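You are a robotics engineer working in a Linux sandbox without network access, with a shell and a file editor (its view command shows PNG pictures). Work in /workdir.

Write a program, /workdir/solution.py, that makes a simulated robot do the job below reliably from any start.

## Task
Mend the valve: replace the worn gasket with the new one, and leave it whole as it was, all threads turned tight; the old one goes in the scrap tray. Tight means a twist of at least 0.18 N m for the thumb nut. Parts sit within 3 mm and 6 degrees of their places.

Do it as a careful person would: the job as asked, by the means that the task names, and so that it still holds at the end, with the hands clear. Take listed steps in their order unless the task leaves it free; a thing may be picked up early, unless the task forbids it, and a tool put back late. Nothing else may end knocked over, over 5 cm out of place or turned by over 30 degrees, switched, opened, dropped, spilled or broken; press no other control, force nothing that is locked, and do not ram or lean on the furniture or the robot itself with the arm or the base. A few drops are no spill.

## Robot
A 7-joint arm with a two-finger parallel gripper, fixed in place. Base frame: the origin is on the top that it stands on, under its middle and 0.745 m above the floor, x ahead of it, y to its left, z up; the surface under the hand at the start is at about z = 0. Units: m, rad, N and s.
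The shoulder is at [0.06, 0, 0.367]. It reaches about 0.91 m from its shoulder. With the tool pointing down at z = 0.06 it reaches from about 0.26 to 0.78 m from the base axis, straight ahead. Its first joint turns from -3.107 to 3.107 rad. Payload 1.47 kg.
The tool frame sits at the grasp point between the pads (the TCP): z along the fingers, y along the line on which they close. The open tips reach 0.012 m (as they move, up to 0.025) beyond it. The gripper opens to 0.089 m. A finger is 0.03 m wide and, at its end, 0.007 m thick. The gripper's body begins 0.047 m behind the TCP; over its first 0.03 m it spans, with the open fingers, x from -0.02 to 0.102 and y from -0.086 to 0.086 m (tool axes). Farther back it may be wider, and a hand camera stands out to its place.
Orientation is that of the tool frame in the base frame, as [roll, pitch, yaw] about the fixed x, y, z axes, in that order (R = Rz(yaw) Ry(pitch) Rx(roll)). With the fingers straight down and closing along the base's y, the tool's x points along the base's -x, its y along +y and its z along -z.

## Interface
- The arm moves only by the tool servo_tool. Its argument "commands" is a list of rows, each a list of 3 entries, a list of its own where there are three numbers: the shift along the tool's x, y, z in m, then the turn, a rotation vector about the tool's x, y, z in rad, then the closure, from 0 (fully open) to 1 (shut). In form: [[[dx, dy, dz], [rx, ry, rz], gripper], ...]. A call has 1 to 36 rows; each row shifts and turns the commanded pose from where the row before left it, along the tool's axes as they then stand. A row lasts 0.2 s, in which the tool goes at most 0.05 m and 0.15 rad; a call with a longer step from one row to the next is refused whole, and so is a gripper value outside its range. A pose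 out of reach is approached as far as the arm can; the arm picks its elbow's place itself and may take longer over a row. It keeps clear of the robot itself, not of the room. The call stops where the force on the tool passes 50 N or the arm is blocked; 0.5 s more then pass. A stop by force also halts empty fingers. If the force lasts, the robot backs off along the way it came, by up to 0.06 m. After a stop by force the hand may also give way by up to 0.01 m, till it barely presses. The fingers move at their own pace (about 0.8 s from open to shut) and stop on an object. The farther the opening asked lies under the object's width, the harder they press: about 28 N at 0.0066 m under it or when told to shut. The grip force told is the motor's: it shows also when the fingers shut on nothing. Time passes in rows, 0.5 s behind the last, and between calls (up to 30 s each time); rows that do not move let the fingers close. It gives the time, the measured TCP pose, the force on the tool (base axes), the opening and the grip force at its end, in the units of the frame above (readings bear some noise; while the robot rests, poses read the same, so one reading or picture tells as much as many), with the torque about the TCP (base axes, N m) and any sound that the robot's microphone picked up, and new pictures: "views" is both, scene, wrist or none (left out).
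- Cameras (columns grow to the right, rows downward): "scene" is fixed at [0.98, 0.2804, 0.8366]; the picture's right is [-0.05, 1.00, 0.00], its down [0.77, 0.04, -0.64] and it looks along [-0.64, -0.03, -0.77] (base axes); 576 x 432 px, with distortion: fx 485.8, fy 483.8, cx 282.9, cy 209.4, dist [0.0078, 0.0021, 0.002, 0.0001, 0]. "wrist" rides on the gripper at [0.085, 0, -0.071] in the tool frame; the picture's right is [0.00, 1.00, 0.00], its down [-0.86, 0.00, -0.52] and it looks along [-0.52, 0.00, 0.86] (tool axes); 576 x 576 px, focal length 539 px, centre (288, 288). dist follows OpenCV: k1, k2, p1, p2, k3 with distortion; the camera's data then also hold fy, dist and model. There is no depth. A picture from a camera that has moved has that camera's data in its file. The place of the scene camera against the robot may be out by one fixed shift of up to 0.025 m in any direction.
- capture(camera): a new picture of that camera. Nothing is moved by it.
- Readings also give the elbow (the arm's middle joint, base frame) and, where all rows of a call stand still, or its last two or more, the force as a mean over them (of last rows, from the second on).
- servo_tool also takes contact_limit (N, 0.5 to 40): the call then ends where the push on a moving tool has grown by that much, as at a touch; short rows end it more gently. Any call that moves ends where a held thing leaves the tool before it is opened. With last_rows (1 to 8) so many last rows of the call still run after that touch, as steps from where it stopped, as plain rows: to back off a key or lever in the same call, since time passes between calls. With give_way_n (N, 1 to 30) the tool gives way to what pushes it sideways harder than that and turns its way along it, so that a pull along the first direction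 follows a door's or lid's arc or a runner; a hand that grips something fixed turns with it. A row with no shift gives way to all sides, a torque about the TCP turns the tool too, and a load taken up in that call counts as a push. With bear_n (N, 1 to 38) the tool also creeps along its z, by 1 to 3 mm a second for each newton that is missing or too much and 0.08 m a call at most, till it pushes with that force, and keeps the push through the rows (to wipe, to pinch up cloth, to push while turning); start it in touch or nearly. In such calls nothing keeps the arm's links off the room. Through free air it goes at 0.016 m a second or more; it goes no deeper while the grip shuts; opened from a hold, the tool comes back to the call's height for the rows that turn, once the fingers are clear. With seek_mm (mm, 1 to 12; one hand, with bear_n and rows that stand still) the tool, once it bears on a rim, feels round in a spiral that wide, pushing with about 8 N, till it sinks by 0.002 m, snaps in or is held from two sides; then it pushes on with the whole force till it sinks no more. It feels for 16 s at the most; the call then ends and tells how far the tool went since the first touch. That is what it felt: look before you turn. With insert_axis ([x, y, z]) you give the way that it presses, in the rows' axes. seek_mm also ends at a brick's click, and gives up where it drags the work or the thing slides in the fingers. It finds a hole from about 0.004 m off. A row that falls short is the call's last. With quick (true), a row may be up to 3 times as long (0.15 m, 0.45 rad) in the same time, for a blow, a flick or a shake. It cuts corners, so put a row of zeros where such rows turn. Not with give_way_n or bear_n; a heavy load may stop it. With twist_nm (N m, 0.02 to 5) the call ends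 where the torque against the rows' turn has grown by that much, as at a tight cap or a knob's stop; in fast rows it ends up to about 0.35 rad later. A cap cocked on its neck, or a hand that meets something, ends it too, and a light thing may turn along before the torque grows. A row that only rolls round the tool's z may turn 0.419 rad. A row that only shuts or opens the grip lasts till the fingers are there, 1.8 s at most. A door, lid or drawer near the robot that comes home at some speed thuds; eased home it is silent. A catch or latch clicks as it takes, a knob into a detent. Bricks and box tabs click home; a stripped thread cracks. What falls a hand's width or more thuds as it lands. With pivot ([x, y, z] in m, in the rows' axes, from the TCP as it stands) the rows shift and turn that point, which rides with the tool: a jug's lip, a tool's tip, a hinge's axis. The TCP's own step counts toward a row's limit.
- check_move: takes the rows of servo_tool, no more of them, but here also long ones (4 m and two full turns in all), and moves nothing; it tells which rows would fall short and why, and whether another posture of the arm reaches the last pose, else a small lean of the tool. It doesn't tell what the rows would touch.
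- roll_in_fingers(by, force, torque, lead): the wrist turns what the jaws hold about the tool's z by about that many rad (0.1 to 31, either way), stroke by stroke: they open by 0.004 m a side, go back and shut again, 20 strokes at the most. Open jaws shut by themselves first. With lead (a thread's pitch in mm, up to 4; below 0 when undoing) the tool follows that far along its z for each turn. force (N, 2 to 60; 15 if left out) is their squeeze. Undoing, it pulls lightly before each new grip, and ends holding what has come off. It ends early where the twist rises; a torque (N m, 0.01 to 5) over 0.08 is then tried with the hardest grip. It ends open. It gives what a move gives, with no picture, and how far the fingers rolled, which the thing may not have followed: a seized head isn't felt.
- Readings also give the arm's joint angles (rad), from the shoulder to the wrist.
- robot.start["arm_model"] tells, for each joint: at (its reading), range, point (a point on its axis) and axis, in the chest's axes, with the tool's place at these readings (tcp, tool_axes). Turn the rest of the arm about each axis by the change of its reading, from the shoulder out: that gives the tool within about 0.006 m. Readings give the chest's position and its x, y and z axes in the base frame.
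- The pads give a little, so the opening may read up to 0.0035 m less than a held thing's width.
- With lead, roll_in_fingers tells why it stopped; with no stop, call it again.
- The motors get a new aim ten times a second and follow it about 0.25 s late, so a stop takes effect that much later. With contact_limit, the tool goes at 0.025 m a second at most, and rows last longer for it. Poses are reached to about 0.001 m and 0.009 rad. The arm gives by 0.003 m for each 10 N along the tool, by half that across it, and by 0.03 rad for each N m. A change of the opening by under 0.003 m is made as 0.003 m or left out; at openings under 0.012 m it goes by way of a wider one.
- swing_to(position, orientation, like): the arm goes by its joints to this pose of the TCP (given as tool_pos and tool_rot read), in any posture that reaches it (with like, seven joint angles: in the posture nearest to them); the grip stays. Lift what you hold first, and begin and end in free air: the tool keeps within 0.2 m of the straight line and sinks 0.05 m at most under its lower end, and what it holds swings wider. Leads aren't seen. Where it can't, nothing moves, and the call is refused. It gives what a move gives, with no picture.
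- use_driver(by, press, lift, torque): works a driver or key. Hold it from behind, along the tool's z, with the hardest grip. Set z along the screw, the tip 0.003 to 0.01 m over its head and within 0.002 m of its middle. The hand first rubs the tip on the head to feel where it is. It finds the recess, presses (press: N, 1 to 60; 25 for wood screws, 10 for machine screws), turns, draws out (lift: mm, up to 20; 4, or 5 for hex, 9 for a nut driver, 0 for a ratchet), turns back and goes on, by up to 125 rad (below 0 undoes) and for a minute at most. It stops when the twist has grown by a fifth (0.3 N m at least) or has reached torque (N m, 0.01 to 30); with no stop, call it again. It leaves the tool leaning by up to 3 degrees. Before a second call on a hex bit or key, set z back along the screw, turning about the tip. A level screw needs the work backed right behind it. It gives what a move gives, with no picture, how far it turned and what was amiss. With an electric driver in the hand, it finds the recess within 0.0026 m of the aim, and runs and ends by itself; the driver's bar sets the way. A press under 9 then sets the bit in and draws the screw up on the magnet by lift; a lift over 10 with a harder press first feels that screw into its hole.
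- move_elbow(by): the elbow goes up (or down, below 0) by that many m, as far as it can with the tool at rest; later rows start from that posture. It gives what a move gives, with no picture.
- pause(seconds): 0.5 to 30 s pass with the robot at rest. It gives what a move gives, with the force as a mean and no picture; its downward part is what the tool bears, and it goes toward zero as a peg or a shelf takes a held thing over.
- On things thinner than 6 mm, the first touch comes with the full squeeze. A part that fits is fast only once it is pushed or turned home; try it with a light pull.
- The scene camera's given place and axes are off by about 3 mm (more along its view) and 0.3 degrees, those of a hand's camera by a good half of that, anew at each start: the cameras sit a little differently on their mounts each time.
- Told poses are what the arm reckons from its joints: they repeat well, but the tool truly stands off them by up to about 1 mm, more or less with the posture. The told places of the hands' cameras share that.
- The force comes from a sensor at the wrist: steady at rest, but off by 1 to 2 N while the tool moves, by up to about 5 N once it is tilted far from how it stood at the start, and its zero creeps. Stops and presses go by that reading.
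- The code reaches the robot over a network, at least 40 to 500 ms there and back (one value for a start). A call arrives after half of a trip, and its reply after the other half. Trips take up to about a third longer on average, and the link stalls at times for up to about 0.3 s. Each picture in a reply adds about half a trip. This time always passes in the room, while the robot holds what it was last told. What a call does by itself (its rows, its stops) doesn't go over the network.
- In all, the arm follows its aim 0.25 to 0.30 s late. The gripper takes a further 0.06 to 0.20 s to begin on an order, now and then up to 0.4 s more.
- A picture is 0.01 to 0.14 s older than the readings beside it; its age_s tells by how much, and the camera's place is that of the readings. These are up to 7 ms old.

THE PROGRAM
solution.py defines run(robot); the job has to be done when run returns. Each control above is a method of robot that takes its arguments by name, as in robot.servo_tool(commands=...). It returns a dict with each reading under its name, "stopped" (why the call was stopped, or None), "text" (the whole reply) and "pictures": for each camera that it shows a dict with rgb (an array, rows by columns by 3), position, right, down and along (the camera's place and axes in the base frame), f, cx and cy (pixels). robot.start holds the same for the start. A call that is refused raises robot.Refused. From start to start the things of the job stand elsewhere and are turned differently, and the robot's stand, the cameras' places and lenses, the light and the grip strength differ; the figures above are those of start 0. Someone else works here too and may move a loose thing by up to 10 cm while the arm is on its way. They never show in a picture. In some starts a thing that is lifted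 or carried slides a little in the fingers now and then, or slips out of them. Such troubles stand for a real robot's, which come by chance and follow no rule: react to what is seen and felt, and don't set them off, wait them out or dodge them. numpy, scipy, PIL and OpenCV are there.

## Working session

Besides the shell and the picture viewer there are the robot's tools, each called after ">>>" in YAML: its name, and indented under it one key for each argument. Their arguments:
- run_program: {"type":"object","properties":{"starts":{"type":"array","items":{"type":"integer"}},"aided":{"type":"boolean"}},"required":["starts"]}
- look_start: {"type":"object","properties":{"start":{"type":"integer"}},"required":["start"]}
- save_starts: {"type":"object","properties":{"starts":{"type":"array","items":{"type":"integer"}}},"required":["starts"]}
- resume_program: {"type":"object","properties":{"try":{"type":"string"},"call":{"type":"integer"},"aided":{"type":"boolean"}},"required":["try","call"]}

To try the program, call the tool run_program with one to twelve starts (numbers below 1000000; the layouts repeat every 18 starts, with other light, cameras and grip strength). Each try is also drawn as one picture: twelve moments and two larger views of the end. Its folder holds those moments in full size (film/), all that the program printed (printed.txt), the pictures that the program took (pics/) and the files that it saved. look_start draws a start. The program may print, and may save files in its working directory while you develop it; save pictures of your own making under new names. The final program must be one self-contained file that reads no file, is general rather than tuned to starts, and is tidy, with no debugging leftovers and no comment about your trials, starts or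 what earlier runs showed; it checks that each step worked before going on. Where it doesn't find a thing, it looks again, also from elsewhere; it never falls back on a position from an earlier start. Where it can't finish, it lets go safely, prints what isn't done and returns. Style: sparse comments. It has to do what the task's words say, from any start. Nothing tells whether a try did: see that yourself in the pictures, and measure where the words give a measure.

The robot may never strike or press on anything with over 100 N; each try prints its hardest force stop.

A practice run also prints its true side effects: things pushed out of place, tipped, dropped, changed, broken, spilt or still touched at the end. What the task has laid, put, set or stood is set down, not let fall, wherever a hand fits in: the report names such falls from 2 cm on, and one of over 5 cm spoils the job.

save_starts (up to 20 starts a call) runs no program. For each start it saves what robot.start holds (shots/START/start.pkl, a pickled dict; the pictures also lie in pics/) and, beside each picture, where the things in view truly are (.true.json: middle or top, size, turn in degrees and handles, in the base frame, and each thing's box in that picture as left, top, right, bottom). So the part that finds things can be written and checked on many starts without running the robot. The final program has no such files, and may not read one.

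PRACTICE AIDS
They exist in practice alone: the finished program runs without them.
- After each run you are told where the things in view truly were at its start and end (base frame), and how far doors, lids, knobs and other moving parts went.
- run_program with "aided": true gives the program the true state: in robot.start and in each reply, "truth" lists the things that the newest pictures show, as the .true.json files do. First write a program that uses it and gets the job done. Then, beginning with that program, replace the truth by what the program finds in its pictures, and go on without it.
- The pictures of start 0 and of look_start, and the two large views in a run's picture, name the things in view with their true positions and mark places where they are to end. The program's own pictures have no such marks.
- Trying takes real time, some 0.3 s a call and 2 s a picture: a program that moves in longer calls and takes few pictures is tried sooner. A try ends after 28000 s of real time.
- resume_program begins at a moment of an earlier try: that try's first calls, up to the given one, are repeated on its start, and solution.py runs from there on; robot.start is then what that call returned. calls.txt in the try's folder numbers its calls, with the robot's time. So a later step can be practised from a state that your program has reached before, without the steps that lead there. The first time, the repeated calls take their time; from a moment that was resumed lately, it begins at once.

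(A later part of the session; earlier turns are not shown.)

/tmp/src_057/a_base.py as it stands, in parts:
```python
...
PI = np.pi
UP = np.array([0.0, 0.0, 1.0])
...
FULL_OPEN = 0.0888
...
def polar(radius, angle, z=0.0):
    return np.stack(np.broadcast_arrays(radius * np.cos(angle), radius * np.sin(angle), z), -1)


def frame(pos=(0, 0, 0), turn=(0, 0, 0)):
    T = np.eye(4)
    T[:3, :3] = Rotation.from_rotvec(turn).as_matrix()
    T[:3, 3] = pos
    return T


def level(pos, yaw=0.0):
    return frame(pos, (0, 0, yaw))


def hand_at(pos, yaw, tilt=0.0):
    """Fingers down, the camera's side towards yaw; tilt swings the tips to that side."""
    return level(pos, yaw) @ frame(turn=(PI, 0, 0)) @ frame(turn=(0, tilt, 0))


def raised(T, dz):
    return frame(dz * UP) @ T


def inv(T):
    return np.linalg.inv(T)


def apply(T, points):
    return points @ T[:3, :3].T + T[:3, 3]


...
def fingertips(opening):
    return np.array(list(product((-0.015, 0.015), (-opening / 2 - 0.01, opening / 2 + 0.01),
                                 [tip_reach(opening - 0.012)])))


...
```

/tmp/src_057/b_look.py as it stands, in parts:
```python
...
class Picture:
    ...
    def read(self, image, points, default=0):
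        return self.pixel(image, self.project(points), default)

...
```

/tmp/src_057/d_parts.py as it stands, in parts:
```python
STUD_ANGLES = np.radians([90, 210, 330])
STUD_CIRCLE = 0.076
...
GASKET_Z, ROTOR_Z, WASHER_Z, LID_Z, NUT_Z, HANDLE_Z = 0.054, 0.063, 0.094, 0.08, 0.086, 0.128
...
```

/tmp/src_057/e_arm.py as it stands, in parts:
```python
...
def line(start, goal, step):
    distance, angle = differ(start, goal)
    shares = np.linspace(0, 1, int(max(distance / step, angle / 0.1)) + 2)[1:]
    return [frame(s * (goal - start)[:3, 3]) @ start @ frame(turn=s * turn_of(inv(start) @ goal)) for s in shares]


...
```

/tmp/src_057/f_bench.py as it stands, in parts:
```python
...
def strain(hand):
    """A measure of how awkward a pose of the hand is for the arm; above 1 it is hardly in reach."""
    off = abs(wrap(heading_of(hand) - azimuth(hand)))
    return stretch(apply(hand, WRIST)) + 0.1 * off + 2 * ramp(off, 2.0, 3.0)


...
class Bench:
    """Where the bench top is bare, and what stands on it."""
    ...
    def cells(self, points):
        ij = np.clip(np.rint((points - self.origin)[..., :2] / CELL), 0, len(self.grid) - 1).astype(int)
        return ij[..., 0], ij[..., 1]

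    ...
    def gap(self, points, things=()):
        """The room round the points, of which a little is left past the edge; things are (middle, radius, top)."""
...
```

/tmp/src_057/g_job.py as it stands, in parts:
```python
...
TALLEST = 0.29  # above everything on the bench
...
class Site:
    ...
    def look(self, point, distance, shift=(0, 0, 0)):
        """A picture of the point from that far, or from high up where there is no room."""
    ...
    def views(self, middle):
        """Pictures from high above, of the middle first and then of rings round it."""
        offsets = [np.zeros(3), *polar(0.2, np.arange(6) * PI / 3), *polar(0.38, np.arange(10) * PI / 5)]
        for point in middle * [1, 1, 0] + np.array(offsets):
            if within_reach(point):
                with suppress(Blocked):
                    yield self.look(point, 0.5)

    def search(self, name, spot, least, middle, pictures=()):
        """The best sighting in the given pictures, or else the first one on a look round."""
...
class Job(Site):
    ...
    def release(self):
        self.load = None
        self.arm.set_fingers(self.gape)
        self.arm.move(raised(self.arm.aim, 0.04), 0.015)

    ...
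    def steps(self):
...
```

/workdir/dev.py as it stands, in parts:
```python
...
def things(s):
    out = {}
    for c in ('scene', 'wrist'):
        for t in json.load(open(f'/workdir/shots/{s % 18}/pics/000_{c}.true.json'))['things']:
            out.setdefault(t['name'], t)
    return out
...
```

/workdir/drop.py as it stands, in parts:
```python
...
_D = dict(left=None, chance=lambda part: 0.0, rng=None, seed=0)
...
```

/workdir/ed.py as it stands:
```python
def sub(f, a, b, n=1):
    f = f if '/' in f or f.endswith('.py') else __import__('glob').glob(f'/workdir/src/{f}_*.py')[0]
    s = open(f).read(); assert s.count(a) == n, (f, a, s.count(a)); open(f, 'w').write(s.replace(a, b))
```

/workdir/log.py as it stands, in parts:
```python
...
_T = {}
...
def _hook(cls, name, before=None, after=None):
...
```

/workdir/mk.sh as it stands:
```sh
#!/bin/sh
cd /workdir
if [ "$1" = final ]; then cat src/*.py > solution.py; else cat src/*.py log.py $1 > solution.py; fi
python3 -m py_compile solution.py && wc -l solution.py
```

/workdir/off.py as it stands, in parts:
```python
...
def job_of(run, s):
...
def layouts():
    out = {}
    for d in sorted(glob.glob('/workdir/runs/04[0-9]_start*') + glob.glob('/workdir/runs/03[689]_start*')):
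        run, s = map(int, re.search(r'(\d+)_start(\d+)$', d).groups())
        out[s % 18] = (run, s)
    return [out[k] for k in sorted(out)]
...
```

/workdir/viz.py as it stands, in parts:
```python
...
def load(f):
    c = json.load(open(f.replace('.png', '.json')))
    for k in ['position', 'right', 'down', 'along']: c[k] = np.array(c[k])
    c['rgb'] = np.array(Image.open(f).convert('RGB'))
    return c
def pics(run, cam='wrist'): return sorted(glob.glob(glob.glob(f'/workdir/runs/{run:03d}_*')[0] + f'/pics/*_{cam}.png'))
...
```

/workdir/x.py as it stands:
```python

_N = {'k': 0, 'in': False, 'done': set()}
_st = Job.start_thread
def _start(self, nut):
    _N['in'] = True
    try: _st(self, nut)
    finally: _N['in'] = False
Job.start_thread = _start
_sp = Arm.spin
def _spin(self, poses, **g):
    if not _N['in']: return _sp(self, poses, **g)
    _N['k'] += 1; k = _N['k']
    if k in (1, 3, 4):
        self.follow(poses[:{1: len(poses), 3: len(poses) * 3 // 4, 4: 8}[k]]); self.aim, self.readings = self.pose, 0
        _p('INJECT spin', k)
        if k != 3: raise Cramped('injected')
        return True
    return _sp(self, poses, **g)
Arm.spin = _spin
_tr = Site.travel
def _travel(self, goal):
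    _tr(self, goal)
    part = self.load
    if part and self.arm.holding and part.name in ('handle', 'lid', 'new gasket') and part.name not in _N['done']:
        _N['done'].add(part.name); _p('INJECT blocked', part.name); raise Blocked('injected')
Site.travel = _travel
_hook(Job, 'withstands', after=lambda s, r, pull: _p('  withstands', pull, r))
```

View /workdir/runs/062_start230/film.png

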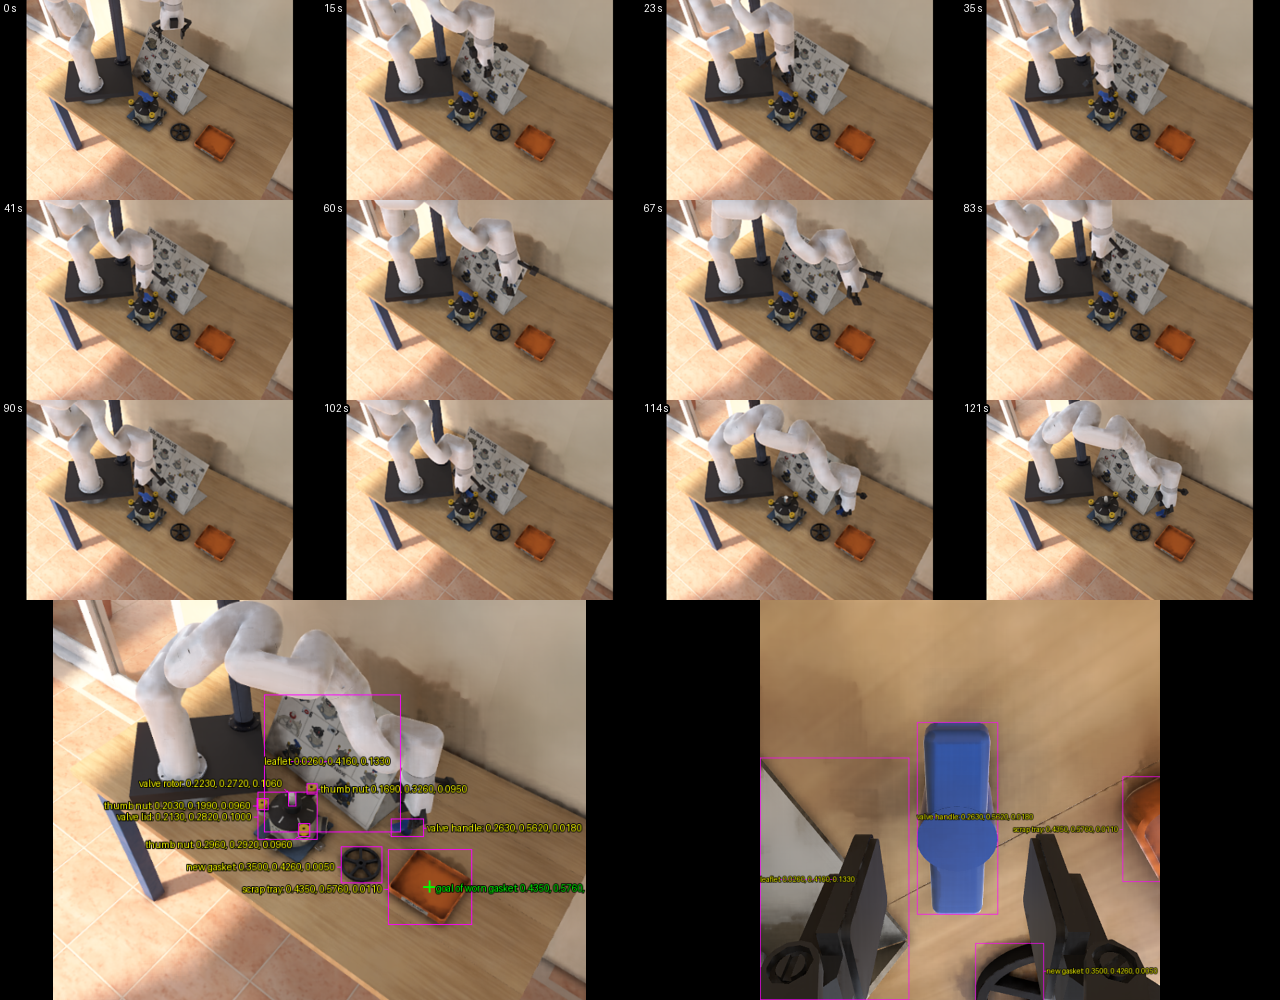

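```bash
cd /workdir && python3 - <<'EOF'
import json, glob, pickle, numpy as np, re
seen={}
for f in sorted(glob.glob('runs/0[45]*/pics.pkl')):
    s=int(re.search(r'start(\d+)',f).group(1))
    P = pickle.load(open(f,'rb'))
    L = [t for p in P for t in (p.get('truth') or []) if t['name']=='leaflet']
    if L and s%18 not in seen: seen[s%18]=L[0]
for k in sorted(seen): print(k, {a:b for a,b in seen[k].items() if a not in ('name','box')})
pickle.dump(seen, open('leaflets.pkl','wb'))
EOF
cat dev.py | head -50; for r in 045_start95:270:296 044_start77:100:119; do IFS=: read d a b <<< $r; echo == $d; awk -v a=$a -v b=$b '$1>=a && $1<=b' runs/$d/log.txt | cut -c1-190; done
```

```text
0 {'centre': [0.194, 0.542, 0.133], 'size': [0.42, 0.193, 0.265], 'yaw': 30.0, 'tilt': 0, 'foot_top_z': [0.0, 0.265]}
1 {'centre': [-0.058, 0.443, 0.133], 'size': [0.42, 0.193, 0.265], 'yaw': 43.0, 'tilt': 0, 'foot_top_z': [0.0, 0.265]}
2 {'centre': [-0.054, 0.562, 0.133], 'size': [0.42, 0.193, 0.265], 'yaw': 51.0, 'tilt': 0, 'foot_top_z': [0.0, 0.265]}
3 {'centre': [-0.02, 0.464, 0.133], 'size': [0.42, 0.193, 0.265], 'yaw': 31.0, 'tilt': 0, 'foot_top_z': [0.0, 0.265]}
4 {'centre': [0.109, 0.6, 0.133], 'size': [0.42, 0.193, 0.265], 'yaw': 48.0, 'tilt': 0, 'foot_top_z': [0.0, 0.265]}
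5 {'centre': [0.426, 0.045, 0.133], 'size': [0.42, 0.193, 0.265], 'yaw': -54.0, 'tilt': 0, 'foot_top_z': [0.0, 0.265]}
6 {'centre': [0.02, 0.486, 0.133], 'size': [0.42, 0.193, 0.265], 'yaw': 52.0, 'tilt': 0, 'foot_top_z': [0.0, 0.265]}
7 {'centre': [0.055, 0.551, 0.133], 'size': [0.42, 0.193, 0.265], 'yaw': 64.0, 'tilt': 0, 'foot_top_z': [0.0, 0.265]}
8 {'centre': [0.421, 0.4, 0.133], 'size': [0.42, 0.193, 0.265], 'yaw': -14.0, 'tilt': 0, 'foot_top_z': [0.0, 0.265]}
9 {'centre': [0.411, 0.072, 0.133], 'size': [0.42, 0.193, 0.265], 'yaw': -30.0, 'tilt': 0, 'foot_top_z': [0.0, 0.265]}
10 {'centre': [0.139, 0.608, 0.133], 'size': [0.42, 0.193, 0.265], 'yaw': 46.0, 'tilt': 0, 'foot_top_z': [0.0, 0.265]}
11 {'centre': [0.399, 0.108, 0.133], 'size': [0.42, 0.193, 0.265], 'yaw': -2.0, 'tilt': 0, 'foot_top_z': [0.0, 0.265]}
12 {'centre': [0.004, 0.49, 0.133], 'size': [0.42, 0.193, 0.265], 'yaw': 46.0, 'tilt': 0, 'foot_top_z': [0.0, 0.265]}
13 {'centre': [0.059, 0.596, 0.133], 'size': [0.42, 0.193, 0.265], 'yaw': 45.0, 'tilt': 0, 'foot_top_z': [0.0, 0.265]}
14 {'centre': [0.026, 0.416, 0.133], 'size': [0.42, 0.193, 0.265], 'yaw': 36.0, 'tilt': 0, 'foot_top_z': [0.0, 0.265]}
15 {'centre': [0.632, 0.429, 0.133], 'size': [0.42, 0.193, 0.265], 'yaw': 6.0, 'tilt': 0, 'foot_top_z': [0.0, 0.265]}
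16 {'centre': [-0.014, 0.456, 0.133], 'size': [0.42, 0.193, 0.265], 'yaw': 36.0, 'tilt': 0, 'foot_top_z': [0.0, 0.265]}
17 {'centre': [-0.03, 0.428, 0.133], 'size': [0.42, 0.193, 0.265], 'yaw': 43.0, 'tilt': 0, 'foot_top_z': [0.0, 0.265]}
import glob, json, pickle, sys, time
import numpy as np, cv2
from PIL import Image
SRC = sorted(glob.glob('/workdir/src/[a-z]_*.py'))
for f in SRC:
    exec(compile(open(f).read(), f, 'exec'))
from viz import save, gam
MOUNT = np.eye(4); MOUNT[:3] = np.array([[0, 1, 0], [-0.856, 0, -0.517], [-0.517, 0, 0.856], [0.085, 0, -0.071]]).T
def pic(f, opening=0.0888):
    c = json.load(open(f.replace('.png', '.json')))
    c['rgb'] = np.array(Image.open(f).convert('RGB'))
    p = Picture(c)
    p.told = p.eye
    if 'wrist' in f: p.hand, p.opening = p.told @ inv(MOUNT), opening
    return p
def rp(run, n, opening=0.0888):
    return pic(glob.glob(f'/workdir/runs/{run:03d}_*/pics/{n:03d}_wrist.png')[0], opening)
def things(s):
    out = {}
    for c in ('scene', 'wrist'):
        for t in json.load(open(f'/workdir/shots/{s % 18}/pics/000_{c}.true.json'))['things']:
            out.setdefault(t['name'], t)
    return out
def show(T): return np.round(T[:3, 3] * 1000, 1).tolist(), np.round(np.degrees([T[2, 1], -T[2, 0], yaw_of(T)]), 1).tolist()
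def valve_truth(s):
    t = things(s)['valve handle']; return level([*t['centre'][:2], 0], np.radians(t['yaw']))
def survey(s, run=17):
    return [pic(f) for f in sorted(glob.glob(f'/workdir/runs/{run:03d}_start{s}/pics/*_wrist.png'))[1:]]
def overlay(p, solids, T, zoom=2, size=None, g=0.7):
    pts, n, col = outline(p, solids, T)
    uv = p.project(apply(T, pts))
    im = cv2.resize(gam(p.rgb, g), None, fx=zoom, fy=zoom, interpolation=cv2.INTER_CUBIC)
    for q in (uv + 0.5) * zoom - 0.5:
        cv2.circle(im, (int(round(q[0] * 16)), int(round(q[1] * 16))), 16, (0, 255, 0), -1, cv2.LINE_AA, 4)
    if size and len(uv):
        c = np.clip(((uv.min(0) + uv.max(0)) / 2 * zoom).astype(int), size // 2, np.array(im.shape[1::-1]) - size // 2)
        im = im[c[1] - size // 2:c[1] + size // 2, c[0] - size // 2:c[0] + size // 2]
    return im
def rundir(run, s=None):
    return glob.glob(f'/workdir/runs/{run:03d}_start{"*" if s is None else s}')[0]
def logged(run, s=None):
    d = rundir(run, s)
    meta = pickle.load(open(glob.glob(d + '/**/pics.pkl', recursive=True)[0], 'rb'))
    fs = sorted(glob.glob(d + '/pics/*.png'), key=lambda f: int(f.split('/')[-1].split('_')[0]))[-len(meta):]
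    return list(zip(fs, meta))
def lp(entry):
    f, m = entry
    p = pic(f); p.eye, p.hand, p.opening, p.balance = m['eye'], m['hand'], m['opening'], m['balance']
    return p
def logged(run, s=None):
== 045_start95
270  858.1   recheck #70 [0.96] 
270  858.1   reach thumb nut [-0.67  0.5   0.04 -0.25  0.   -0.33  0.  ] awk 1.39
273  879.5     at [-0.67  0.5   0.1  -0.25 -0.33] over 0.39 [-0.39  0.69 -0.35  1.77  0.33  1.08 -0.  ]
273  879.5     at [-0.67  0.5   0.1  -0.25 -0.33] over 0.00 [-0.39  0.69 -0.35  1.77  0.33  1.08 -0.  ]
274  879.5   see thumb nut #71 [0.82] shift 0.6 [442.6, -297.5, 12.5] [-54.0, 19.1, -123.5] | true [0.447, -0.306, 0.012] yaw 37.0 tilt 90 err [1.3, 0.9, 0.7] dyaw 0.0
276  883.2   see thumb nut #72 [0.77] shift 0.5 [442.3, -297.2, 12.3] [-54.0, 19.1, -123.6] | true [0.447, -0.306, 0.012] yaw 37.0 tilt 90 err [1.0, 1.2, 0.5] dyaw 0.0
277  887.2     servo_tool {'contact_limit': 5} z 0.0444 F [-0.1, -0.2, 0.9] T 0.0 w 0.038 [] stopped in row 9: touch; cp now lies on the row's line, as far along as the tool got
280  890.8   hand thumb nut #73 [0.65, 0.67] chg [1.0, -0.9, 0.3] [0.3, 0.2, -0.0] w 0.024 28.5 | true [0.446, -0.307, 0.013] yaw 38.0 tilt 90 err [-0.3, 1.7, -0.7] dyaw 0.0
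284  902.8     at [-0.41  0.55  0.05  0.41  0.84] over 0.08 [-1.25  1.06  0.66  2.31 -0.23 -0.62 -0.82]
287  910.9   turned [583.2, -218.6, 2.3] [-20.2, 7.2, -70.8] lean 22 hand [-0.41  0.55  0.03  0.41  0.    0.84  0.  ]
287  910.9 FIND thumb nut
289  918.3     at [-0.39  0.59  0.4   0.    0.4 ] over 0.40 [-2.38 -0.27  1.88  1.86  0.38  0.82 -0.25]
290  918.3   EXAMINE thumb nut [579.1, -218.0, -1.0] [-8.9, 6.9, -71.5] lean 11 | true [0.582, -0.22, 0.01] yaw 154.0 tilt 0 err [-1.1, 1.4, -1.7] dyaw 0.0
292  923.6     at [-0.3   0.59  0.36 -0.09  0.3 ] over 0.40 [-2.41 -0.41  1.96  1.81  0.47  0.9  -0.21]
295  934.7     at [-0.49  0.54  0.19  0.09  0.3 ] over 0.36 [-2.73 -0.45  2.24  2.18  0.81  0.48 -0.68]
== 044_start77
101  260.3   see handle #36 [0.67] shift 1.2 [357.4, -204.9, 35.3] [0.8, -0.2, -81.2] | true [0.358, -0.205, 0.018] yaw 66.0 tilt 180 err [-0.8, 0.1, -0.2] dyaw -147.2
104  265.2   hand handle #37 [0.67, 0.7] chg [0.7, -0.6, -0.3] [-0.4, -0.1, -0.3] w 0.0301 28.2 | true [0.358, -0.206, 0.018] yaw 66.0 tilt 180 err [-0.6, 0.3, 0.2] dyaw -170.4
108  277.8     at [-0.47  0.5   0.06  0.82  0.9 ] over 0.11 [-1.4   0.81  0.74  2.19  1.64  0.34 -2.86]
111  285.0   turned [511.3, -227.6, 18.9] [-56.6, -0.2, -70.2] lean 99 hand [-0.47  0.5   0.04  0.82  0.    0.9  -0.  ]
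111  285.0 FIND handle
113  292.4     at [-0.43  0.58  0.39  0.    0.3 ] over 0.39 [-2.39 -0.53  1.7   1.75  0.66  1.08 -0.42]
114  292.4   EXAMINE handle [511.9, -226.9, 16.4] [-56.8, -1.0, -71.2] lean 97 | true [0.529, -0.222, 0.015] yaw 110.0 tilt 106 err [-0.8, 1.0, -0.8] dyaw 178.8
116  303.5     at [-0.32  0.51  0.19 -0.11  0.3 ] over 0.39 [-2.24 -0.56  1.94  2.27  0.98  0.55 -0.57]
118  305.4     at [-0.52  0.5   0.19  0.1   0.3 ] over 0.19 [-2.45 -0.5   1.93  2.3   1.01  0.55 -0.83]
```

```bash
cd /workdir && cat > benches.py <<'EOF'
__name__ = 'x'
exec(open('/workdir/off.py').read())
out = {}
for d in sorted(glob.glob('/workdir/runs/04[2-8]_start*') + glob.glob('/workdir/runs/05[06]_start*')):
    run, s = map(int, re.search(r'(\d+)_start(\d+)$', d).groups())
    if s in out: continue
    try: j, ps = job_of(run, s)
    except Exception as e: print(d, repr(e)); continue
    b = j.bench
    out[s] = dict(valve=j.valve, tray=j.tray, new=j.new.pose, origin=b.origin, grid=b.grid, margin=b.margin, space=b.space, air=b.air, run=run)
pickle.dump(out, open('/workdir/benches.pkl', 'wb'))
print(len(out), sorted(s % 18 for s in out))
EOF
time python3 benches.py
cat > dry.py <<'EOF'
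import sys
exec(open('/workdir/dev.py').read())
class R: start = pickle.load(open('/workdir/shots/0/start.pkl', 'rb'))
B, LEAF = pickle.load(open('/workdir/benches.pkl', 'rb')), pickle.load(open('/workdir/leaflets.pkl', 'rb'))
def boxpts(x, y, z, n=(3, 3, 2)): return np.array(list(product(*(np.linspace(*r, k) for r, k in zip((x, y, z), n)))))
def body(w):
    k = w / 2 + 0.042
    ring = [polar(0.05, np.arange(8) * PI / 4, z) for z in (-0.12, -0.18, -0.25)]
    return np.vstack([boxpts((-0.02, 0.02), (-k, k), (-0.077, -0.04)), boxpts((0.06, 0.108), (-0.03, 0.03), (-0.1, -0.047)),
                      boxpts((-0.085, -0.03), (-0.04, 0.04), (-0.14, -0.08)), fingertips(w), *ring])
def clearance(k, P):
    t = LEAF[k]; Q = apply(inv(level([*t['centre'][:2], 0], np.radians(t['yaw']))), P)
    u, n = np.array([0, 0.134, 0.265]) / 0.297, np.array([0, -0.265, 0.134]) / 0.297
    D = Q - [0, -0.0965, 0]; a = D @ u
    d = np.stack([abs(Q[:, 0]) - 0.21, np.maximum(-a, a - 0.297), np.minimum(D @ n, 1), Q[:, 1] - 0.06], 1)
    return np.where(d.max(1) < 0, d.max(1), np.linalg.norm(np.maximum(d, 0), axis=1))
class DryArm(Arm):
    twisted = False
    def __init__(s, job):
        s.job, s.aim, s.opening, s.holding, s.readings, s.log, s.replies = job, hand_at(job.valve[:3, 3] + 0.35 * UP, 0.5), FULL_OPEN, False, 1, [], ''
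        s.w = 0.03
    pose = property(lambda s: s.aim)
    width = property(lambda s: s.w)
    def follow(s, poses, **g):
        for T in poses: s.log.append((s.job.label, T, s.opening or s.w))
        s.aim = poses[-1]
        if 'bear_n' in g: s.replies += 'snap'
        return True
    def glide(s, goal, limit, step=0.0015, axis=UP):
        if s.holding and limit == 4: s.follow([raised(goal, 0.008)]); return False
        return s.follow(line(s.aim, goal, 0.01))
    def picture(s, *a): return None
class Dry(Job):
    def __init__(s, start):
        super().__init__(R); d = B[start]; s.k = start % 18
        s.valve, s.tray, s.new.pose = d['valve'], d['tray'], d['new']
        s.bench = Bench.__new__(Bench)
        for n in ('origin', 'grid', 'margin', 'space', 'air'): setattr(s.bench, n, d[n])
        seats = [HANDLE_Z * UP, *polar(STUD_CIRCLE, STUD_ANGLES, NUT_Z), LID_Z * UP, ROTOR_Z * UP, GASKET_Z * UP]
        for part, seat in zip(s.parts, seats): part.pose = part.home = s.valve @ frame(seat)
        s.arm, s.label, s.spots, s.near = DryArm(s), '', [], []
    def see(s, part): return 0.0
    def see_in_hand(s, part): return True
    def was_moved(s, part, pictures):
        if not pictures: pictures += islice(s.views(part.middle), 1)
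        return False
    def search(s, name, spot, least, middle, pictures=()):
        next(s.views(middle)); return s.tray if 'tray' in name else s.valve
    def reach(s, part, grip, hold):
        s.arm.w = hold.width; super().reach(part, grip, hold)
        s.awk = max(getattr(s, 'awk', 0), strain(s.arm.aim))
    def unscrew(s, nut): pass
    def do_up(s, nut): nut.pose = nut.home; s.release()
    def check_on(s, w): pass
    def take_off(s, part):
        super().take_off(part); s.spots.append((part, part.pose, s.arm.aim))
        if EXAMINE:
            s.label += ' look'
            for shift in polar(0.06, STUD_ANGLES):
                with suppress(Blocked):
                    s.look(part.middle, 0.28, shift); s.near.append(s.arm.aim[2, 3] < 0.3)
EXAMINE = False
def dry(start):
    j = Dry(start)
    for name, step, *a in j.steps()[1:]:
        j.label = name; step(*a)
    c = {}
    for label, T, w in j.arm.log:
        c[label] = min(c.get(label, 9), clearance(j.k, apply(T, body(w))).min())
    return j, c
if __name__ == '__main__':
    EXAMINE = 'look' in sys.argv
    worst, near = [], []
    for start in sorted(B, key=lambda s: s % 18):
        j, c = dry(start); w = min(c, key=c.get); worst.append(c[w]); near += j.near
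        L = sum(np.linalg.norm(a[1][:3, 3] - b[1][:3, 3]) for a, b in zip(j.arm.log, j.arm.log[1:]))
        room = min(j.bench.gap(p[:3, 3][None], [t for t in j.things(*j.parts)])[0] - part.radius for part, p, _ in j.spots)
        if c[w] < 0.025 or 'all' in sys.argv: print(start % 18, start, '%.3f' % c[w], w, '| path %.1f strain %.2f room %.3f' % (L, j.awk, room), [k for k in c if c[k] < 0.015])
    print('worst', np.round(np.sort(worst)[:12], 3), 'median %.3f' % np.median(worst), 'near looks', np.mean(near) if near else '')
EOF
time python3 dry.py all
```

```text
40 [0, 0, 1, 1, 2, 2, 3, 3, 4, 4, 5, 5, 5, 5, 6, 6, 7, 7, 8, 8, 8, 8, 9, 9, 10, 10, 11, 11, 12, 12, 13, 14, 14, 15, 15, 15, 16, 16, 17, 17]
0 72 0.055 lift the lid off | path 14.3 strain 0.39 room 0.003 []
0 90 0.055 put the lid back | path 14.1 strain 0.39 room -0.002 []
1 73 0.045 put the lid back | path 16.0 strain 0.94 room 0.016 []
1 91 0.045 lift the lid off | path 15.9 strain 0.77 room 0.014 []
2 74 0.049 pull the handle off | path 15.0 strain 0.82 room 0.019 []
2 92 0.051 undo nut 2 | path 15.7 strain 0.84 room 0.016 []
3 75 0.021 do up nut 2 | path 17.3 strain 0.96 room 0.004 []
3 93 0.013 pull the handle off | path 17.3 strain 0.96 room 0.004 ['pull the handle off', 'press the handle on']
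4 76 0.062 lift the lid off | path 16.6 strain 0.71 room 0.011 []
4 94 0.062 put the lid back | path 16.6 strain 0.65 room 0.014 []
5 77 0.033 do up nut 3 | path 18.1 strain 1.51 room 0.011 []
5 95 0.019 undo nut 3 | path 17.4 strain 1.50 room 0.011 []
5 113 0.019 undo nut 3 | path 17.4 strain 1.50 room 0.011 []
5 221 0.024 undo nut 3 | path 17.3 strain 1.51 room 0.009 []
6 78 0.006 fit the new gasket | path 15.1 strain 0.54 room 0.021 ['fit the new gasket']
6 96 0.007 fit the new gasket | path 15.1 strain 0.54 room 0.022 ['fit the new gasket']
7 79 0.050 undo nut 1 | path 16.3 strain 0.96 room 0.012 []
7 97 0.050 undo nut 1 | path 16.3 strain 0.96 room 0.013 []
8 80 0.025 pull the handle off | path 17.1 strain 1.62 room 0.009 []
8 62 0.025 pull the handle off | path 17.1 strain 1.63 room 0.009 []
8 98 0.028 undo nut 3 | path 17.6 strain 1.62 room 0.009 []
8 224 0.023 do up nut 3 | path 17.1 strain 1.62 room 0.009 []
9 81 0.059 undo nut 1 | path 17.7 strain 1.54 room 0.010 []
9 99 0.059 undo nut 1 | path 17.2 strain 1.53 room 0.013 []
10 82 0.045 do up nut 1 | path 14.4 strain 0.80 room 0.009 []
10 100 0.045 do up nut 1 | path 14.4 strain 0.80 room 0.011 []
11 83 0.006 pull the handle off | path 15.9 strain 0.84 room 0.022 ['pull the handle off', 'press the handle on']
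11 101 0.006 pull the handle off | path 15.9 strain 0.83 room 0.022 ['pull the handle off', 'press the handle on']
12 48 0.019 undo nut 2 | path 15.8 strain 0.65 room 0.008 []
12 84 0.018 undo nut 2 | path 15.7 strain 0.64 room 0.008 []
13 85 0.069 lift the lid off | path 15.5 strain 0.83 room 0.010 []
14 68 -0.019 undo nut 1 | path 16.3 strain 0.96 room 0.015 ['pull the handle off', 'undo nut 1', 'press the handle on']
14 86 -0.019 undo nut 1 | path 16.3 strain 0.96 room 0.015 ['pull the handle off', 'undo nut 1', 'press the handle on']
15 69 0.007 undo nut 3 | path 15.0 strain 0.29 room 0.028 ['undo nut 3', 'do up nut 3']
15 87 0.020 do up nut 1 | path 15.0 strain 0.39 room 0.026 []
15 105 0.021 do up nut 1 | path 15.0 strain 0.38 room 0.026 []
16 70 0.001 undo nut 2 | path 16.3 strain 0.83 room 0.008 ['undo nut 2', 'do up nut 2']
16 88 0.006 undo nut 2 | path 16.7 strain 0.83 room 0.008 ['undo nut 2', 'undo nut 3', 'do up nut 2']
17 71 0.026 do up nut 2 | path 16.9 strain 0.83 room 0.021 []
17 89 0.026 do up nut 2 | path 16.8 strain 0.83 room 0.020 []
worst [-0.019 -0.019  0.001  0.006  0.006  0.006  0.006  0.007  0.007  0.013
  0.018  0.019] median 0.025 near looks 
real	0m41.738s
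user	0m40.270s
sys	0m0.424s

real	1m52.095s
user	1m50.476s
sys	0m1.799s
```

```bash
cd /workdir && cat > /tmp/fix2.py <<'EOF'
import sys; sys.path.append('/workdir')
from ed import sub
sub('f', '''        cells, rise = self.cells(points), points[..., 2] / 4
        room = np.maximum(self.margin[cells] + rise, np.minimum(self.space[cells] + rise, 0.008))
        room = np.minimum(room, self.air[cells])
''', '''        cells, height = self.cells(points), points[..., 2]
        off_edge = np.maximum(self.margin[cells] + height / 4, 0.008)
        off_unknown = np.maximum(self.space[cells] - np.minimum(height / 4, PAD), height - TALLEST + 0.02)
        room = np.min([off_edge, off_unknown, self.air[cells]], 0)
''')
sub('g', "TALLEST = 0.29  # above everything on the bench\n", "")
sub('f', "CELL = 0.005\n", "CELL = 0.005\nTALLEST = 0.29  # above everything on the bench\nPAD = float(__import__('os').environ.get('PAD', 0))\n")
EOF
python3 /tmp/fix2.py; export OMP_NUM_THREADS=1; (PAD=0 python3 dry.py all > /tmp/a0.txt &  PAD=0.02 python3 dry.py all > /tmp/a1.txt; wait); paste <(cut -c1-75 /tmp/a0.txt | awk '{printf "%-76s\n", $0}') <(cut -d' ' -f3- /tmp/a1.txt | cut -c1-75); tail -n1 /tmp/a0.txt /tmp/a1.txt
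```

```text
0 72 0.054 lift the lid off | path 14.3 strain 0.39 room 0.003 []           	0.064 undo nut 2 | path 15.0 strain 0.84 room 0.002 []
0 90 0.054 lift the lid off | path 14.1 strain 0.39 room -0.002 []          	0.062 undo nut 2 | path 15.0 strain 0.84 room 0.002 []
1 73 0.045 put the lid back | path 16.0 strain 0.94 room 0.016 []           	0.045 put the lid back | path 15.9 strain 0.94 room 0.016 []
1 91 0.045 lift the lid off | path 15.9 strain 0.77 room 0.014 []           	0.045 lift the lid off | path 16.5 strain 0.77 room 0.014 []
2 74 0.063 pull the handle off | path 15.1 strain 0.82 room 0.022 []        	0.063 pull the handle off | path 15.3 strain 0.82 room 0.016 []
2 92 0.051 undo nut 2 | path 15.7 strain 0.84 room 0.016 []                 	0.062 pull the handle off | path 16.6 strain 0.82 room 0.016 []
3 75 0.028 undo nut 3 | path 17.8 strain 0.96 room 0.004 []                 	0.021 undo nut 3 | path 17.7 strain 0.96 room 0.004 []
3 93 0.030 pull the handle off | path 17.8 strain 0.96 room 0.004 []        	0.028 lift the lid off | path 17.4 strain 0.96 room 0.004 []
4 76 0.062 lift the lid off | path 16.6 strain 0.71 room 0.011 []           	0.061 lift the lid off | path 16.5 strain 0.71 room 0.011 []
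4 94 0.062 put the lid back | path 16.6 strain 0.65 room 0.014 []           	0.061 lift the lid off | path 16.6 strain 0.65 room 0.014 []
5 77 0.033 do up nut 3 | path 18.3 strain 1.51 room 0.011 []                	0.031 pull the handle off | path 18.1 strain 1.51 room 0.011 []
5 95 0.012 undo nut 3 | path 18.2 strain 1.50 room 0.011 ['undo nut 3']     	0.034 undo nut 2 | path 18.3 strain 1.50 room 0.011 []
5 113 0.014 undo nut 2 | path 18.4 strain 1.50 room 0.011 ['undo nut 2', 'd 	0.021 lift the lid off | path 17.9 strain 1.50 room 0.011 []
5 221 0.027 undo nut 3 | path 18.3 strain 1.51 room 0.009 []                	0.031 pull the handle off | path 18.2 strain 1.51 room 0.009 []
6 78 0.059 pull the handle off | path 15.1 strain 0.54 room 0.021 []        	0.059 pull the handle off | path 15.1 strain 0.54 room 0.021 []
6 96 0.059 pull the handle off | path 15.1 strain 1.33 room 0.022 []        	0.061 pull the handle off | path 15.1 strain 1.33 room 0.022 []
7 79 0.054 do up nut 1 | path 16.3 strain 0.96 room 0.012 []                	0.082 put the worn gasket in the scrap tray | path 16.0 strain 0.96 room 0.
7 97 0.054 undo nut 1 | path 16.3 strain 0.96 room 0.013 []                 	0.082 put the worn gasket in the scrap tray | path 16.4 strain 0.96 room 0.
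8 80 0.049 pull the handle off | path 16.6 strain 1.62 room 0.009 []        	0.051 lift the lid off | path 17.1 strain 1.62 room 0.005 []
8 62 0.049 pull the handle off | path 16.7 strain 1.63 room 0.009 []        	0.070 undo nut 1 | path 16.5 strain 1.63 room 0.007 []
8 98 0.049 pull the handle off | path 16.6 strain 1.62 room 0.009 []        	0.050 lift the lid off | path 17.1 strain 1.62 room 0.005 []
8 224 0.044 undo nut 2 | path 16.8 strain 1.62 room 0.009 []                	0.070 undo nut 1 | path 16.5 strain 1.62 room 0.009 []
9 81 0.063 do up nut 2 | path 17.8 strain 1.54 room 0.010 []                	0.067 undo nut 2 | path 17.8 strain 1.51 room 0.010 []
9 99 0.065 lift the lid off | path 17.2 strain 1.53 room 0.013 []           	0.065 lift the lid off | path 17.1 strain 1.53 room 0.013 []
10 82 0.045 do up nut 1 | path 14.4 strain 0.80 room 0.009 []               	0.063 do up nut 1 | path 14.7 strain 0.80 room 0.009 []
10 100 0.045 do up nut 1 | path 14.4 strain 0.80 room 0.011 []              	0.072 put the lid back | path 14.7 strain 0.80 room 0.011 []
11 83 0.022 fit the new gasket | path 15.8 strain 0.55 room 0.022 []        	0.030 undo nut 3 | path 17.2 strain 0.86 room 0.022 []
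11 101 0.021 fit the new gasket | path 15.8 strain 0.55 room 0.022 []       	0.030 undo nut 3 | path 17.2 strain 0.86 room 0.022 []
12 48 0.013 lift the lid off | path 16.0 strain 0.87 room 0.008 ['lift the  	0.095 undo nut 1 | path 15.4 strain 0.63 room 0.008 []
12 84 0.026 undo nut 3 | path 16.1 strain 0.67 room 0.008 []                	0.094 undo nut 1 | path 16.0 strain 0.39 room 0.008 []
13 85 0.069 lift the lid off | path 15.5 strain 0.83 room 0.010 []          	0.069 lift the lid off | path 15.5 strain 0.83 room 0.010 []
14 68 0.009 undo nut 3 | path 17.1 strain 0.96 room 0.015 ['undo nut 3', 'l 	0.033 lift the lid off | path 17.1 strain 0.96 room 0.015 []
14 86 0.014 lift the lid off | path 17.1 strain 0.96 room 0.015 ['undo nut  	0.036 lift the lid off | path 17.1 strain 0.96 room 0.015 []
15 69 0.034 do up nut 3 | path 15.5 strain 0.29 room 0.028 []               	0.040 do up nut 3 | path 15.5 strain 0.29 room 0.028 []
15 87 0.056 undo nut 1 | path 15.5 strain 0.39 room 0.026 []                	0.056 undo nut 1 | path 15.6 strain 0.39 room 0.026 []
15 105 0.057 do up nut 1 | path 15.5 strain 0.38 room 0.026 []              	0.057 do up nut 1 | path 15.5 strain 0.38 room 0.026 []
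16 70 0.003 undo nut 3 | path 17.4 strain 0.83 room 0.008 ['undo nut 3']    	0.023 lift the lid off | path 17.4 strain 0.86 room 0.008 []
16 88 -0.000 undo nut 3 | path 18.4 strain 0.85 room 0.008 ['undo nut 3', ' 	0.024 undo nut 3 | path 17.6 strain 0.97 room 0.008 []
17 71 0.026 do up nut 2 | path 17.3 strain 0.83 room 0.021 []               	0.034 undo nut 3 | path 17.8 strain 0.83 room 0.017 []
17 89 0.010 undo nut 2 | path 17.6 strain 0.83 room 0.020 ['undo nut 2', 'd 	0.022 undo nut 3 | path 18.0 strain 0.83 room 0.019 []
worst [-0.     0.003  0.009  0.01   0.012  0.013  0.014  0.014  0.021  0.02 	0.021 0.022 0.023 0.024 0.028 0.03  0.03  0.031 0.031 0.033 0.034] median 0
  0.026  0.026] median 0.045 near looks                                     	
==> /tmp/a0.txt <==
  0.026  0.026] median 0.045 near looks 

==> /tmp/a1.txt <==
worst [0.021 0.021 0.022 0.023 0.024 0.028 0.03  0.03  0.031 0.031 0.033 0.034] median 0.056 near looks 
```

```bash
cd /workdir && sed -i "s#glob.glob('/workdir/src/\[a-z\]_\*.py')#glob.glob(__import__('os').environ.get('SRC', '/workdir/src') + '/[a-z]_*.py')#" dev.py && sed -n 4p dev.py && python3 - <<'EOF'
import sys; sys.path.append('/workdir')
from ed import sub
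sub('g', "self.bench.gap(points + height * UP) < -0.01", "self.bench.gap(points + height * UP) < 0")
sub('f', "PAD = float(__import__('os').environ.get('PAD', 0))\n", "")
sub('f', "np.minimum(height / 4, PAD)", "np.minimum(height / 4, 0.02)")
EOF
export OMP_NUM_THREADS=1; (SRC=/tmp/src_057 python3 dry.py look > /tmp/a0.txt &  python3 dry.py look > /tmp/a1.txt; wait); tail -n2 /tmp/a0.txt; cat /tmp/a1.txt
for n in handle nut; do (SRC=/tmp/src_057 python3 sim.py $n 2 & python3 sim.py $n 2 | sed 's/^/NEW /'; wait); done
```

```text
SRC = sorted(glob.glob(__import__('os').environ.get('SRC', '/workdir/src') + '/[a-z]_*.py'))
worst [-0.025 -0.019 -0.018 -0.017 -0.01  -0.008 -0.008 -0.007 -0.007 -0.005
 -0.002 -0.002] median 0.021 near looks 0.9763888888888889
3 75 0.021 undo nut 2 look | path 20.1 strain 0.96 room 0.004 []
5 113 0.021 undo nut 3 look | path 20.9 strain 1.50 room 0.011 []
16 70 0.023 undo nut 3 look | path 21.0 strain 0.86 room 0.008 []
16 88 0.024 undo nut 2 look | path 20.4 strain 0.97 room 0.008 []
17 89 0.022 undo nut 2 look | path 21.2 strain 0.83 room 0.019 []
worst [0.021 0.021 0.022 0.023 0.024 0.028 0.031 0.031 0.031 0.031 0.033 0.034] median 0.054 near looks 0.8180555555555555
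handle {1: 8, 2: 25, 3: 2, 8: 1}
NEW handle {1: 10, 2: 20, 3: 2, 4: 1, 8: 2, 99: 1}
Still running in the background as job /tmp/bash_jobs.1000/32d484940b2c (pid 15023).
```

```bash
cd /workdir; cat > solution.py <<'EOF'
def run(robot):
    for force in (10, 20, 30, 38):
        r = robot.servo_tool(commands=[[[0, 0, 0], [0, 0, 0], 1.0]] * 10, bear_n=force, give_way_n=2)
        print(force, r['time_s'], r['tool_pos'], r['force'], r.get('mean force'), r.get('heard'), r['stopped'])
        r = robot.pause(seconds=0.5)
        print('   rest', r['tool_pos'], r['force'])
    print(r['text'])
EOF
cat /tmp/bash_jobs.1000/32d484940b2c/stdout | tail -n 3; grep -h "bear_n" runs/04[2-8]*/log.txt runs/05[06]*/log.txt | cut -c1-170 | awk '{print $10,$11,$12,$13,$14,$15,$20,$21,$22,$23,$24,$25}' | head -50
```

```text
worst [0.021 0.021 0.022 0.023 0.024 0.028 0.031 0.031 0.031 0.031 0.033 0.034] median 0.054 near looks 0.8180555555555555
handle {1: 8, 2: 25, 3: 2, 8: 1}
NEW handle {1: 10, 2: 20, 3: 2, 4: 1, 8: 2, 99: 1}
F [-0.9, 0.8, 39.5] T -0.04      
F [2.1, 1.2, 36.1] T -0.01      
F [-0.8, 0.8, 38.5] T 0.01      
F [1.8, -0.6, 37.2] T -0.02      
F [0.0, -1.1, 37.9] T 0.01      
F [1.7, 0.1, 36.1] T 0.02      
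F [-1.4, -0.8, 39.5] T -0.01      
F [0.2, 1.1, 36.9] T 0.0      
F [1.9, -0.8, 37.6] T -0.05      
F [0.6, 0.7, 37.9] T -0.06      
F [1.2, -0.4, 38.7] T -0.03      
F [0.0, -0.2, 38.9] T -0.07      
F [0.3, -0.1, 38.5] T 0.0      
F [0.0, -0.1, 38.0] T -0.02      
F [1.3, -0.6, 36.3] T 0.01      
F [0.3, 1.3, 39.2] T 0.0      
F [-0.9, -1.5, 39.7] T 0.03      
F [1.8, -0.8, 37.8] T 0.07      
F [-1.1, -0.1, 38.1] T -0.01      
F [-0.7, -0.5, 38.2] T 0.05      
F [-0.2, 0.1, 37.9] T -0.02      
F [1.9, 0.2, 36.8] T 0.14      
F [-2.2, -1.0, 38.3] T -0.03      
F [0.2, -0.7, 37.7] T 0.02      
F [-0.7, -0.6, 38.3] T 0.04      
F [0.4, 0.2, 37.2] T -0.06      
F [-0.8, 0.3, 39.2] T 0.06      
F [-0.8, -1.4, 39.2] T -0.06      
F [1.0, 0.1, 38.1] T -0.07      
F [0.3, -0.8, 37.4] T 0.07      
```

>>> resume_program:
  try: "057_start228"
  call: 432
  aided: true

```text
start 228: the program ran to its end; ended at 1312 s after 8 calls; force stops 0; side effects: valve handle is still touched; picture: runs/064_start228/film.png
truly, at the start (base frame, m): new gasket middle [0.362, 0.405, 0.005], turned 87.0 degrees; valve lid middle [0.213, 0.353, 0.1], turned 45.0 degrees; thumb nut middle [0.169, 0.397, 0.095], turned 45.0 degrees; thumb nut middle [0.203, 0.269, 0.096], turned 45.0 degrees; thumb nut middle [0.296, 0.363, 0.096], turned 45.0 degrees; valve handle middle [0.223, 0.343, 0.145], turned 45.0 degrees; valve scrap top [0.435, 0.647, 0.004], turned 45.0 degrees; leaflet middle [0.004, 0.49, 0.133], turned 46.0 degrees
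truly, at the end (base frame, m): valve lid middle [0.213, 0.352, 0.1], turned 45.0 degrees; thumb nut middle [0.169, 0.397, 0.096], turned -111.0 degrees; thumb nut middle [0.203, 0.269, 0.096], turned 120.0 degrees; thumb nut middle [0.296, 0.363, 0.096], turned -62.0 degrees; valve handle middle [0.223, 0.343, 0.145], turned 45.0 degrees; worn gasket middle [0.436, 0.649, 0.009], turned 142.0 degrees; valve scrap top [0.435, 0.648, 0.004], turned 45.0 degrees; leaflet middle [0.004, 0.49, 0.133], turned 46.0 degrees; scrap tray middle [0.435, 0.648, 0.011], turned 45.0 degrees
10 1296.8 [0.2236, 0.3432, 0.1881] [-1.6, -0.4, 9.4] [-1.43, -1.31, 9.4] None None
   rest [0.2236, 0.3432, 0.1881] [-1.6, -0.5, 9.5]
20 1301.3 [0.2231, 0.3428, 0.187] [1.2, 4.3, 15.0] [-1.12, -0.9, 17.84] snap None
   rest [0.223, 0.3428, 0.187] [1.2, 4.3, 15.0]
30 1306.0 [0.2232, 0.3428, 0.1869] [-1.6, -1.2, 33.6] [-0.97, -1.11, 29.7] None None
   rest [0.2232, 0.3428, 0.1869] [-1.5, -1.1, 33.3]
38 1310.7 [0.2232, 0.3428, 0.1869] [-0.4, 1.9, 36.7] [-0.56, -0.43, 37.13] None None
   rest [0.2232, 0.3428, 0.1869] [-0.5, 1.9, 36.7]
time_s: 1312.2
tool_pos: [0.2232, 0.3428, 0.1869]
tool_rot: [-3.139, -0.002, 1.122]
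force: [-0.5, 1.9, 36.7]
mean force: [-0.49, 1.87, 36.66]
wrist_torque: [0.02, 0.0, -0.02]
gripper_width: 0.0
grip_force: 21.6
joint angles: [-0.667, 0.232, 1.77, 2.543, -0.363, 0.677, 0.274]
elbow: [0.137, 0.0048, 0.655]
chest position: [0.0, 0.0001, 0.367]
chest axes: [[1.0, 0.0, 0.0003], [0.0, 1.0, 0.0004], [-0.0003, -0.0004, 1.0]]
```

```bash
cd /workdir && tail -n 2 /tmp/bash_jobs.1000/32d484940b2c/stdout; python3 - <<'EOF'
import sys; sys.path.append('/workdir')
from ed import sub
sub('g', '''                arm.follow([arm.aim] * 20, bear_n=38, give_way_n=2)
''', '''                for force in 13, 26, 38:
                    arm.follow([arm.aim] * 12, bear_n=force, give_way_n=2)
''')
sub('f', '''        """The room round the points, of which a little is left past the edge; things are (middle, radius, top)."""
''', '''        """The room round the points, among things (middle, radius, top) and unknown ones, which count as tall."""
''')
EOF
grep -n "def gap" -A11 src/f_bench.py; cat stress.py; echo; cat drop.py | head -60
```

```text
nut {1: 18, 2: 14, 3: 2, 99: 2}
NEW nut {1: 14, 2: 14, 3: 3, 4: 2, 99: 3}
112:    def gap(self, points, things=()):
113-        """The room round the points, among things (middle, radius, top) and unknown ones, which count as tall."""
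114-        cells, height = self.cells(points), points[..., 2]
115-        off_edge = np.maximum(self.margin[cells] + height / 4, 0.008)
116-        off_unknown = np.maximum(self.space[cells] - np.minimum(height / 4, 0.02), height - TALLEST + 0.02)
117-        room = np.min([off_edge, off_unknown, self.air[cells]], 0)
118-        for middle, radius, top in things:
119-            room = np.minimum(room, np.maximum(beside(points, middle) - radius, points[..., 2] - top))
120-        return room
121-
122-    def parking(self, part, things, shunned):
123-        """A bare place for the part, with room for the hand there and on the way, and off the shunned points."""


# ---- development: drop parts again and again ----
_D['once'] = False
def _chance(part):
    was, _D['once'] = _D['once'], False
    return float(was)
_D['chance'] = _chance
_RES = []
def _cycle(job, part, count, fold=1):
    for k in range(count):
        _D['once'] = True
        n0 = len(_LOG); _p('CYCLE', part.name, k)
        job.tried = []
        try:
            if k % 2 == 0: job.take_off(part)
            else: job.put_on(part, fold, 0.0007 * (part is job.handle))
            ok = True
        except Stuck as e:
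            ok = False
        new = _LOG[n0:]
        lean = [l.split('lean ')[1].split()[0] for l in new if '  found' in l]
        _RES.append('%s%d:%s%s' % (part.name.split()[0], k, '/'.join(lean[:8]), '' if ok else ' FAIL'))
        if not ok:
            job.free_hand()
            if apart(part.middle, job.valve[:3, 3]) < 0.1 and part is not job.handle: raise Stuck('in the way')
            return
def _steps(job):
    S = [('survey', job.survey)]
    def add(part, n, fold=1): S.append((part.name, _cycle, job, part, n, fold) if n else (part.name, job.take_off, part))
    add(job.handle, _N['handle'])
    if any(_N[k] for k in ('lid', 'rotor', 'worn')):
        for nut in job.nuts: add(nut, 0)
        add(job.lid, _N['lid'])
    if any(_N[k] for k in ('rotor', 'worn')): add(job.rotor, _N['rotor'])
    if _N['worn']: add(job.worn, _N['worn'], 5)
    return S
Job.steps = _steps
_run2 = run
def run(robot):
    _run2(robot); print(' '.join(_RES))



# ---- development: let go of the load in mid-carry ----
_D = dict(left=None, chance=lambda part: 0.0, rng=None, seed=0)
_follow = Arm.follow
def _dfollow(self, poses, **guards):
    if _D['left'] is None or not self.holding or guards:
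        return _follow(self, poses, **guards)
    n = _D['left']
    if n >= len(poses):
        _D['left'] -= len(poses)
        return _follow(self, poses, **guards)
    _D['left'] = None
    some = [self.aim, *poses[:n + 3]][:37]
    wide = min(self.width + 0.012, FULL_OPEN)
    rows = [row(a, b, 0.0 if k < n else wide) for k, (a, b) in enumerate(zip(some, some[1:]))]
    self.now = self.robot.servo_tool(commands=rows)
    self.aim, self.holding, self.opening = some[-1], False, wide
    self.now = self.robot.servo_tool(commands=[row(self.aim, self.aim, wide)] * 3)
    _p('INJECTED at', _show(self.aim))
    raise Lost('it slipped out of the fingers')
Arm.follow = _dfollow
def _arm_drop(job, r, part, *a, **k):
    if _D['rng'] is None:
        _D['rng'] = np.random.default_rng(int(np.asarray(_T['robot'].start['pictures']['scene']['rgb']).sum()) + _D['seed'])
    _D['left'] = int(_D['rng'].integers(5, 20)) if _D['rng'].random() < _D['chance'](part) else None
_hook(Job, 'pick', after=_arm_drop)
```

```bash
cd /workdir && { cat drop.py; cat <<'EOF'
_C = {}
def _chance(part):
    k = part.name, part.at_home
    if not part.upright or k in _C or part.name not in ('handle', 'thumb nut'): return 0.0
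    if not part.at_home and _T.get('phase') != 'on': return 0.0
    _C[k] = 1; return 1.0
_D['chance'] = _chance
_hook(Job, 'screw_on', before=lambda s, nut: _T.update(phase='on'))
_run3 = run
def run(robot):
    _run3(robot)
    L = [(p['n'], t['centre']) for p in _PICS for t in (p.get('truth') or []) if t['name'] == 'leaflet']
    print('leaflet moved', max(np.linalg.norm(np.array(c) - L[0][1]) for _, c in L).round(4) if L else None,
          [l.split('lean ')[1].split()[0] for l in _LOG if '  found' in l])
EOF
} > x.py && ./mk.sh x.py
```

```text
1770 solution.py
```

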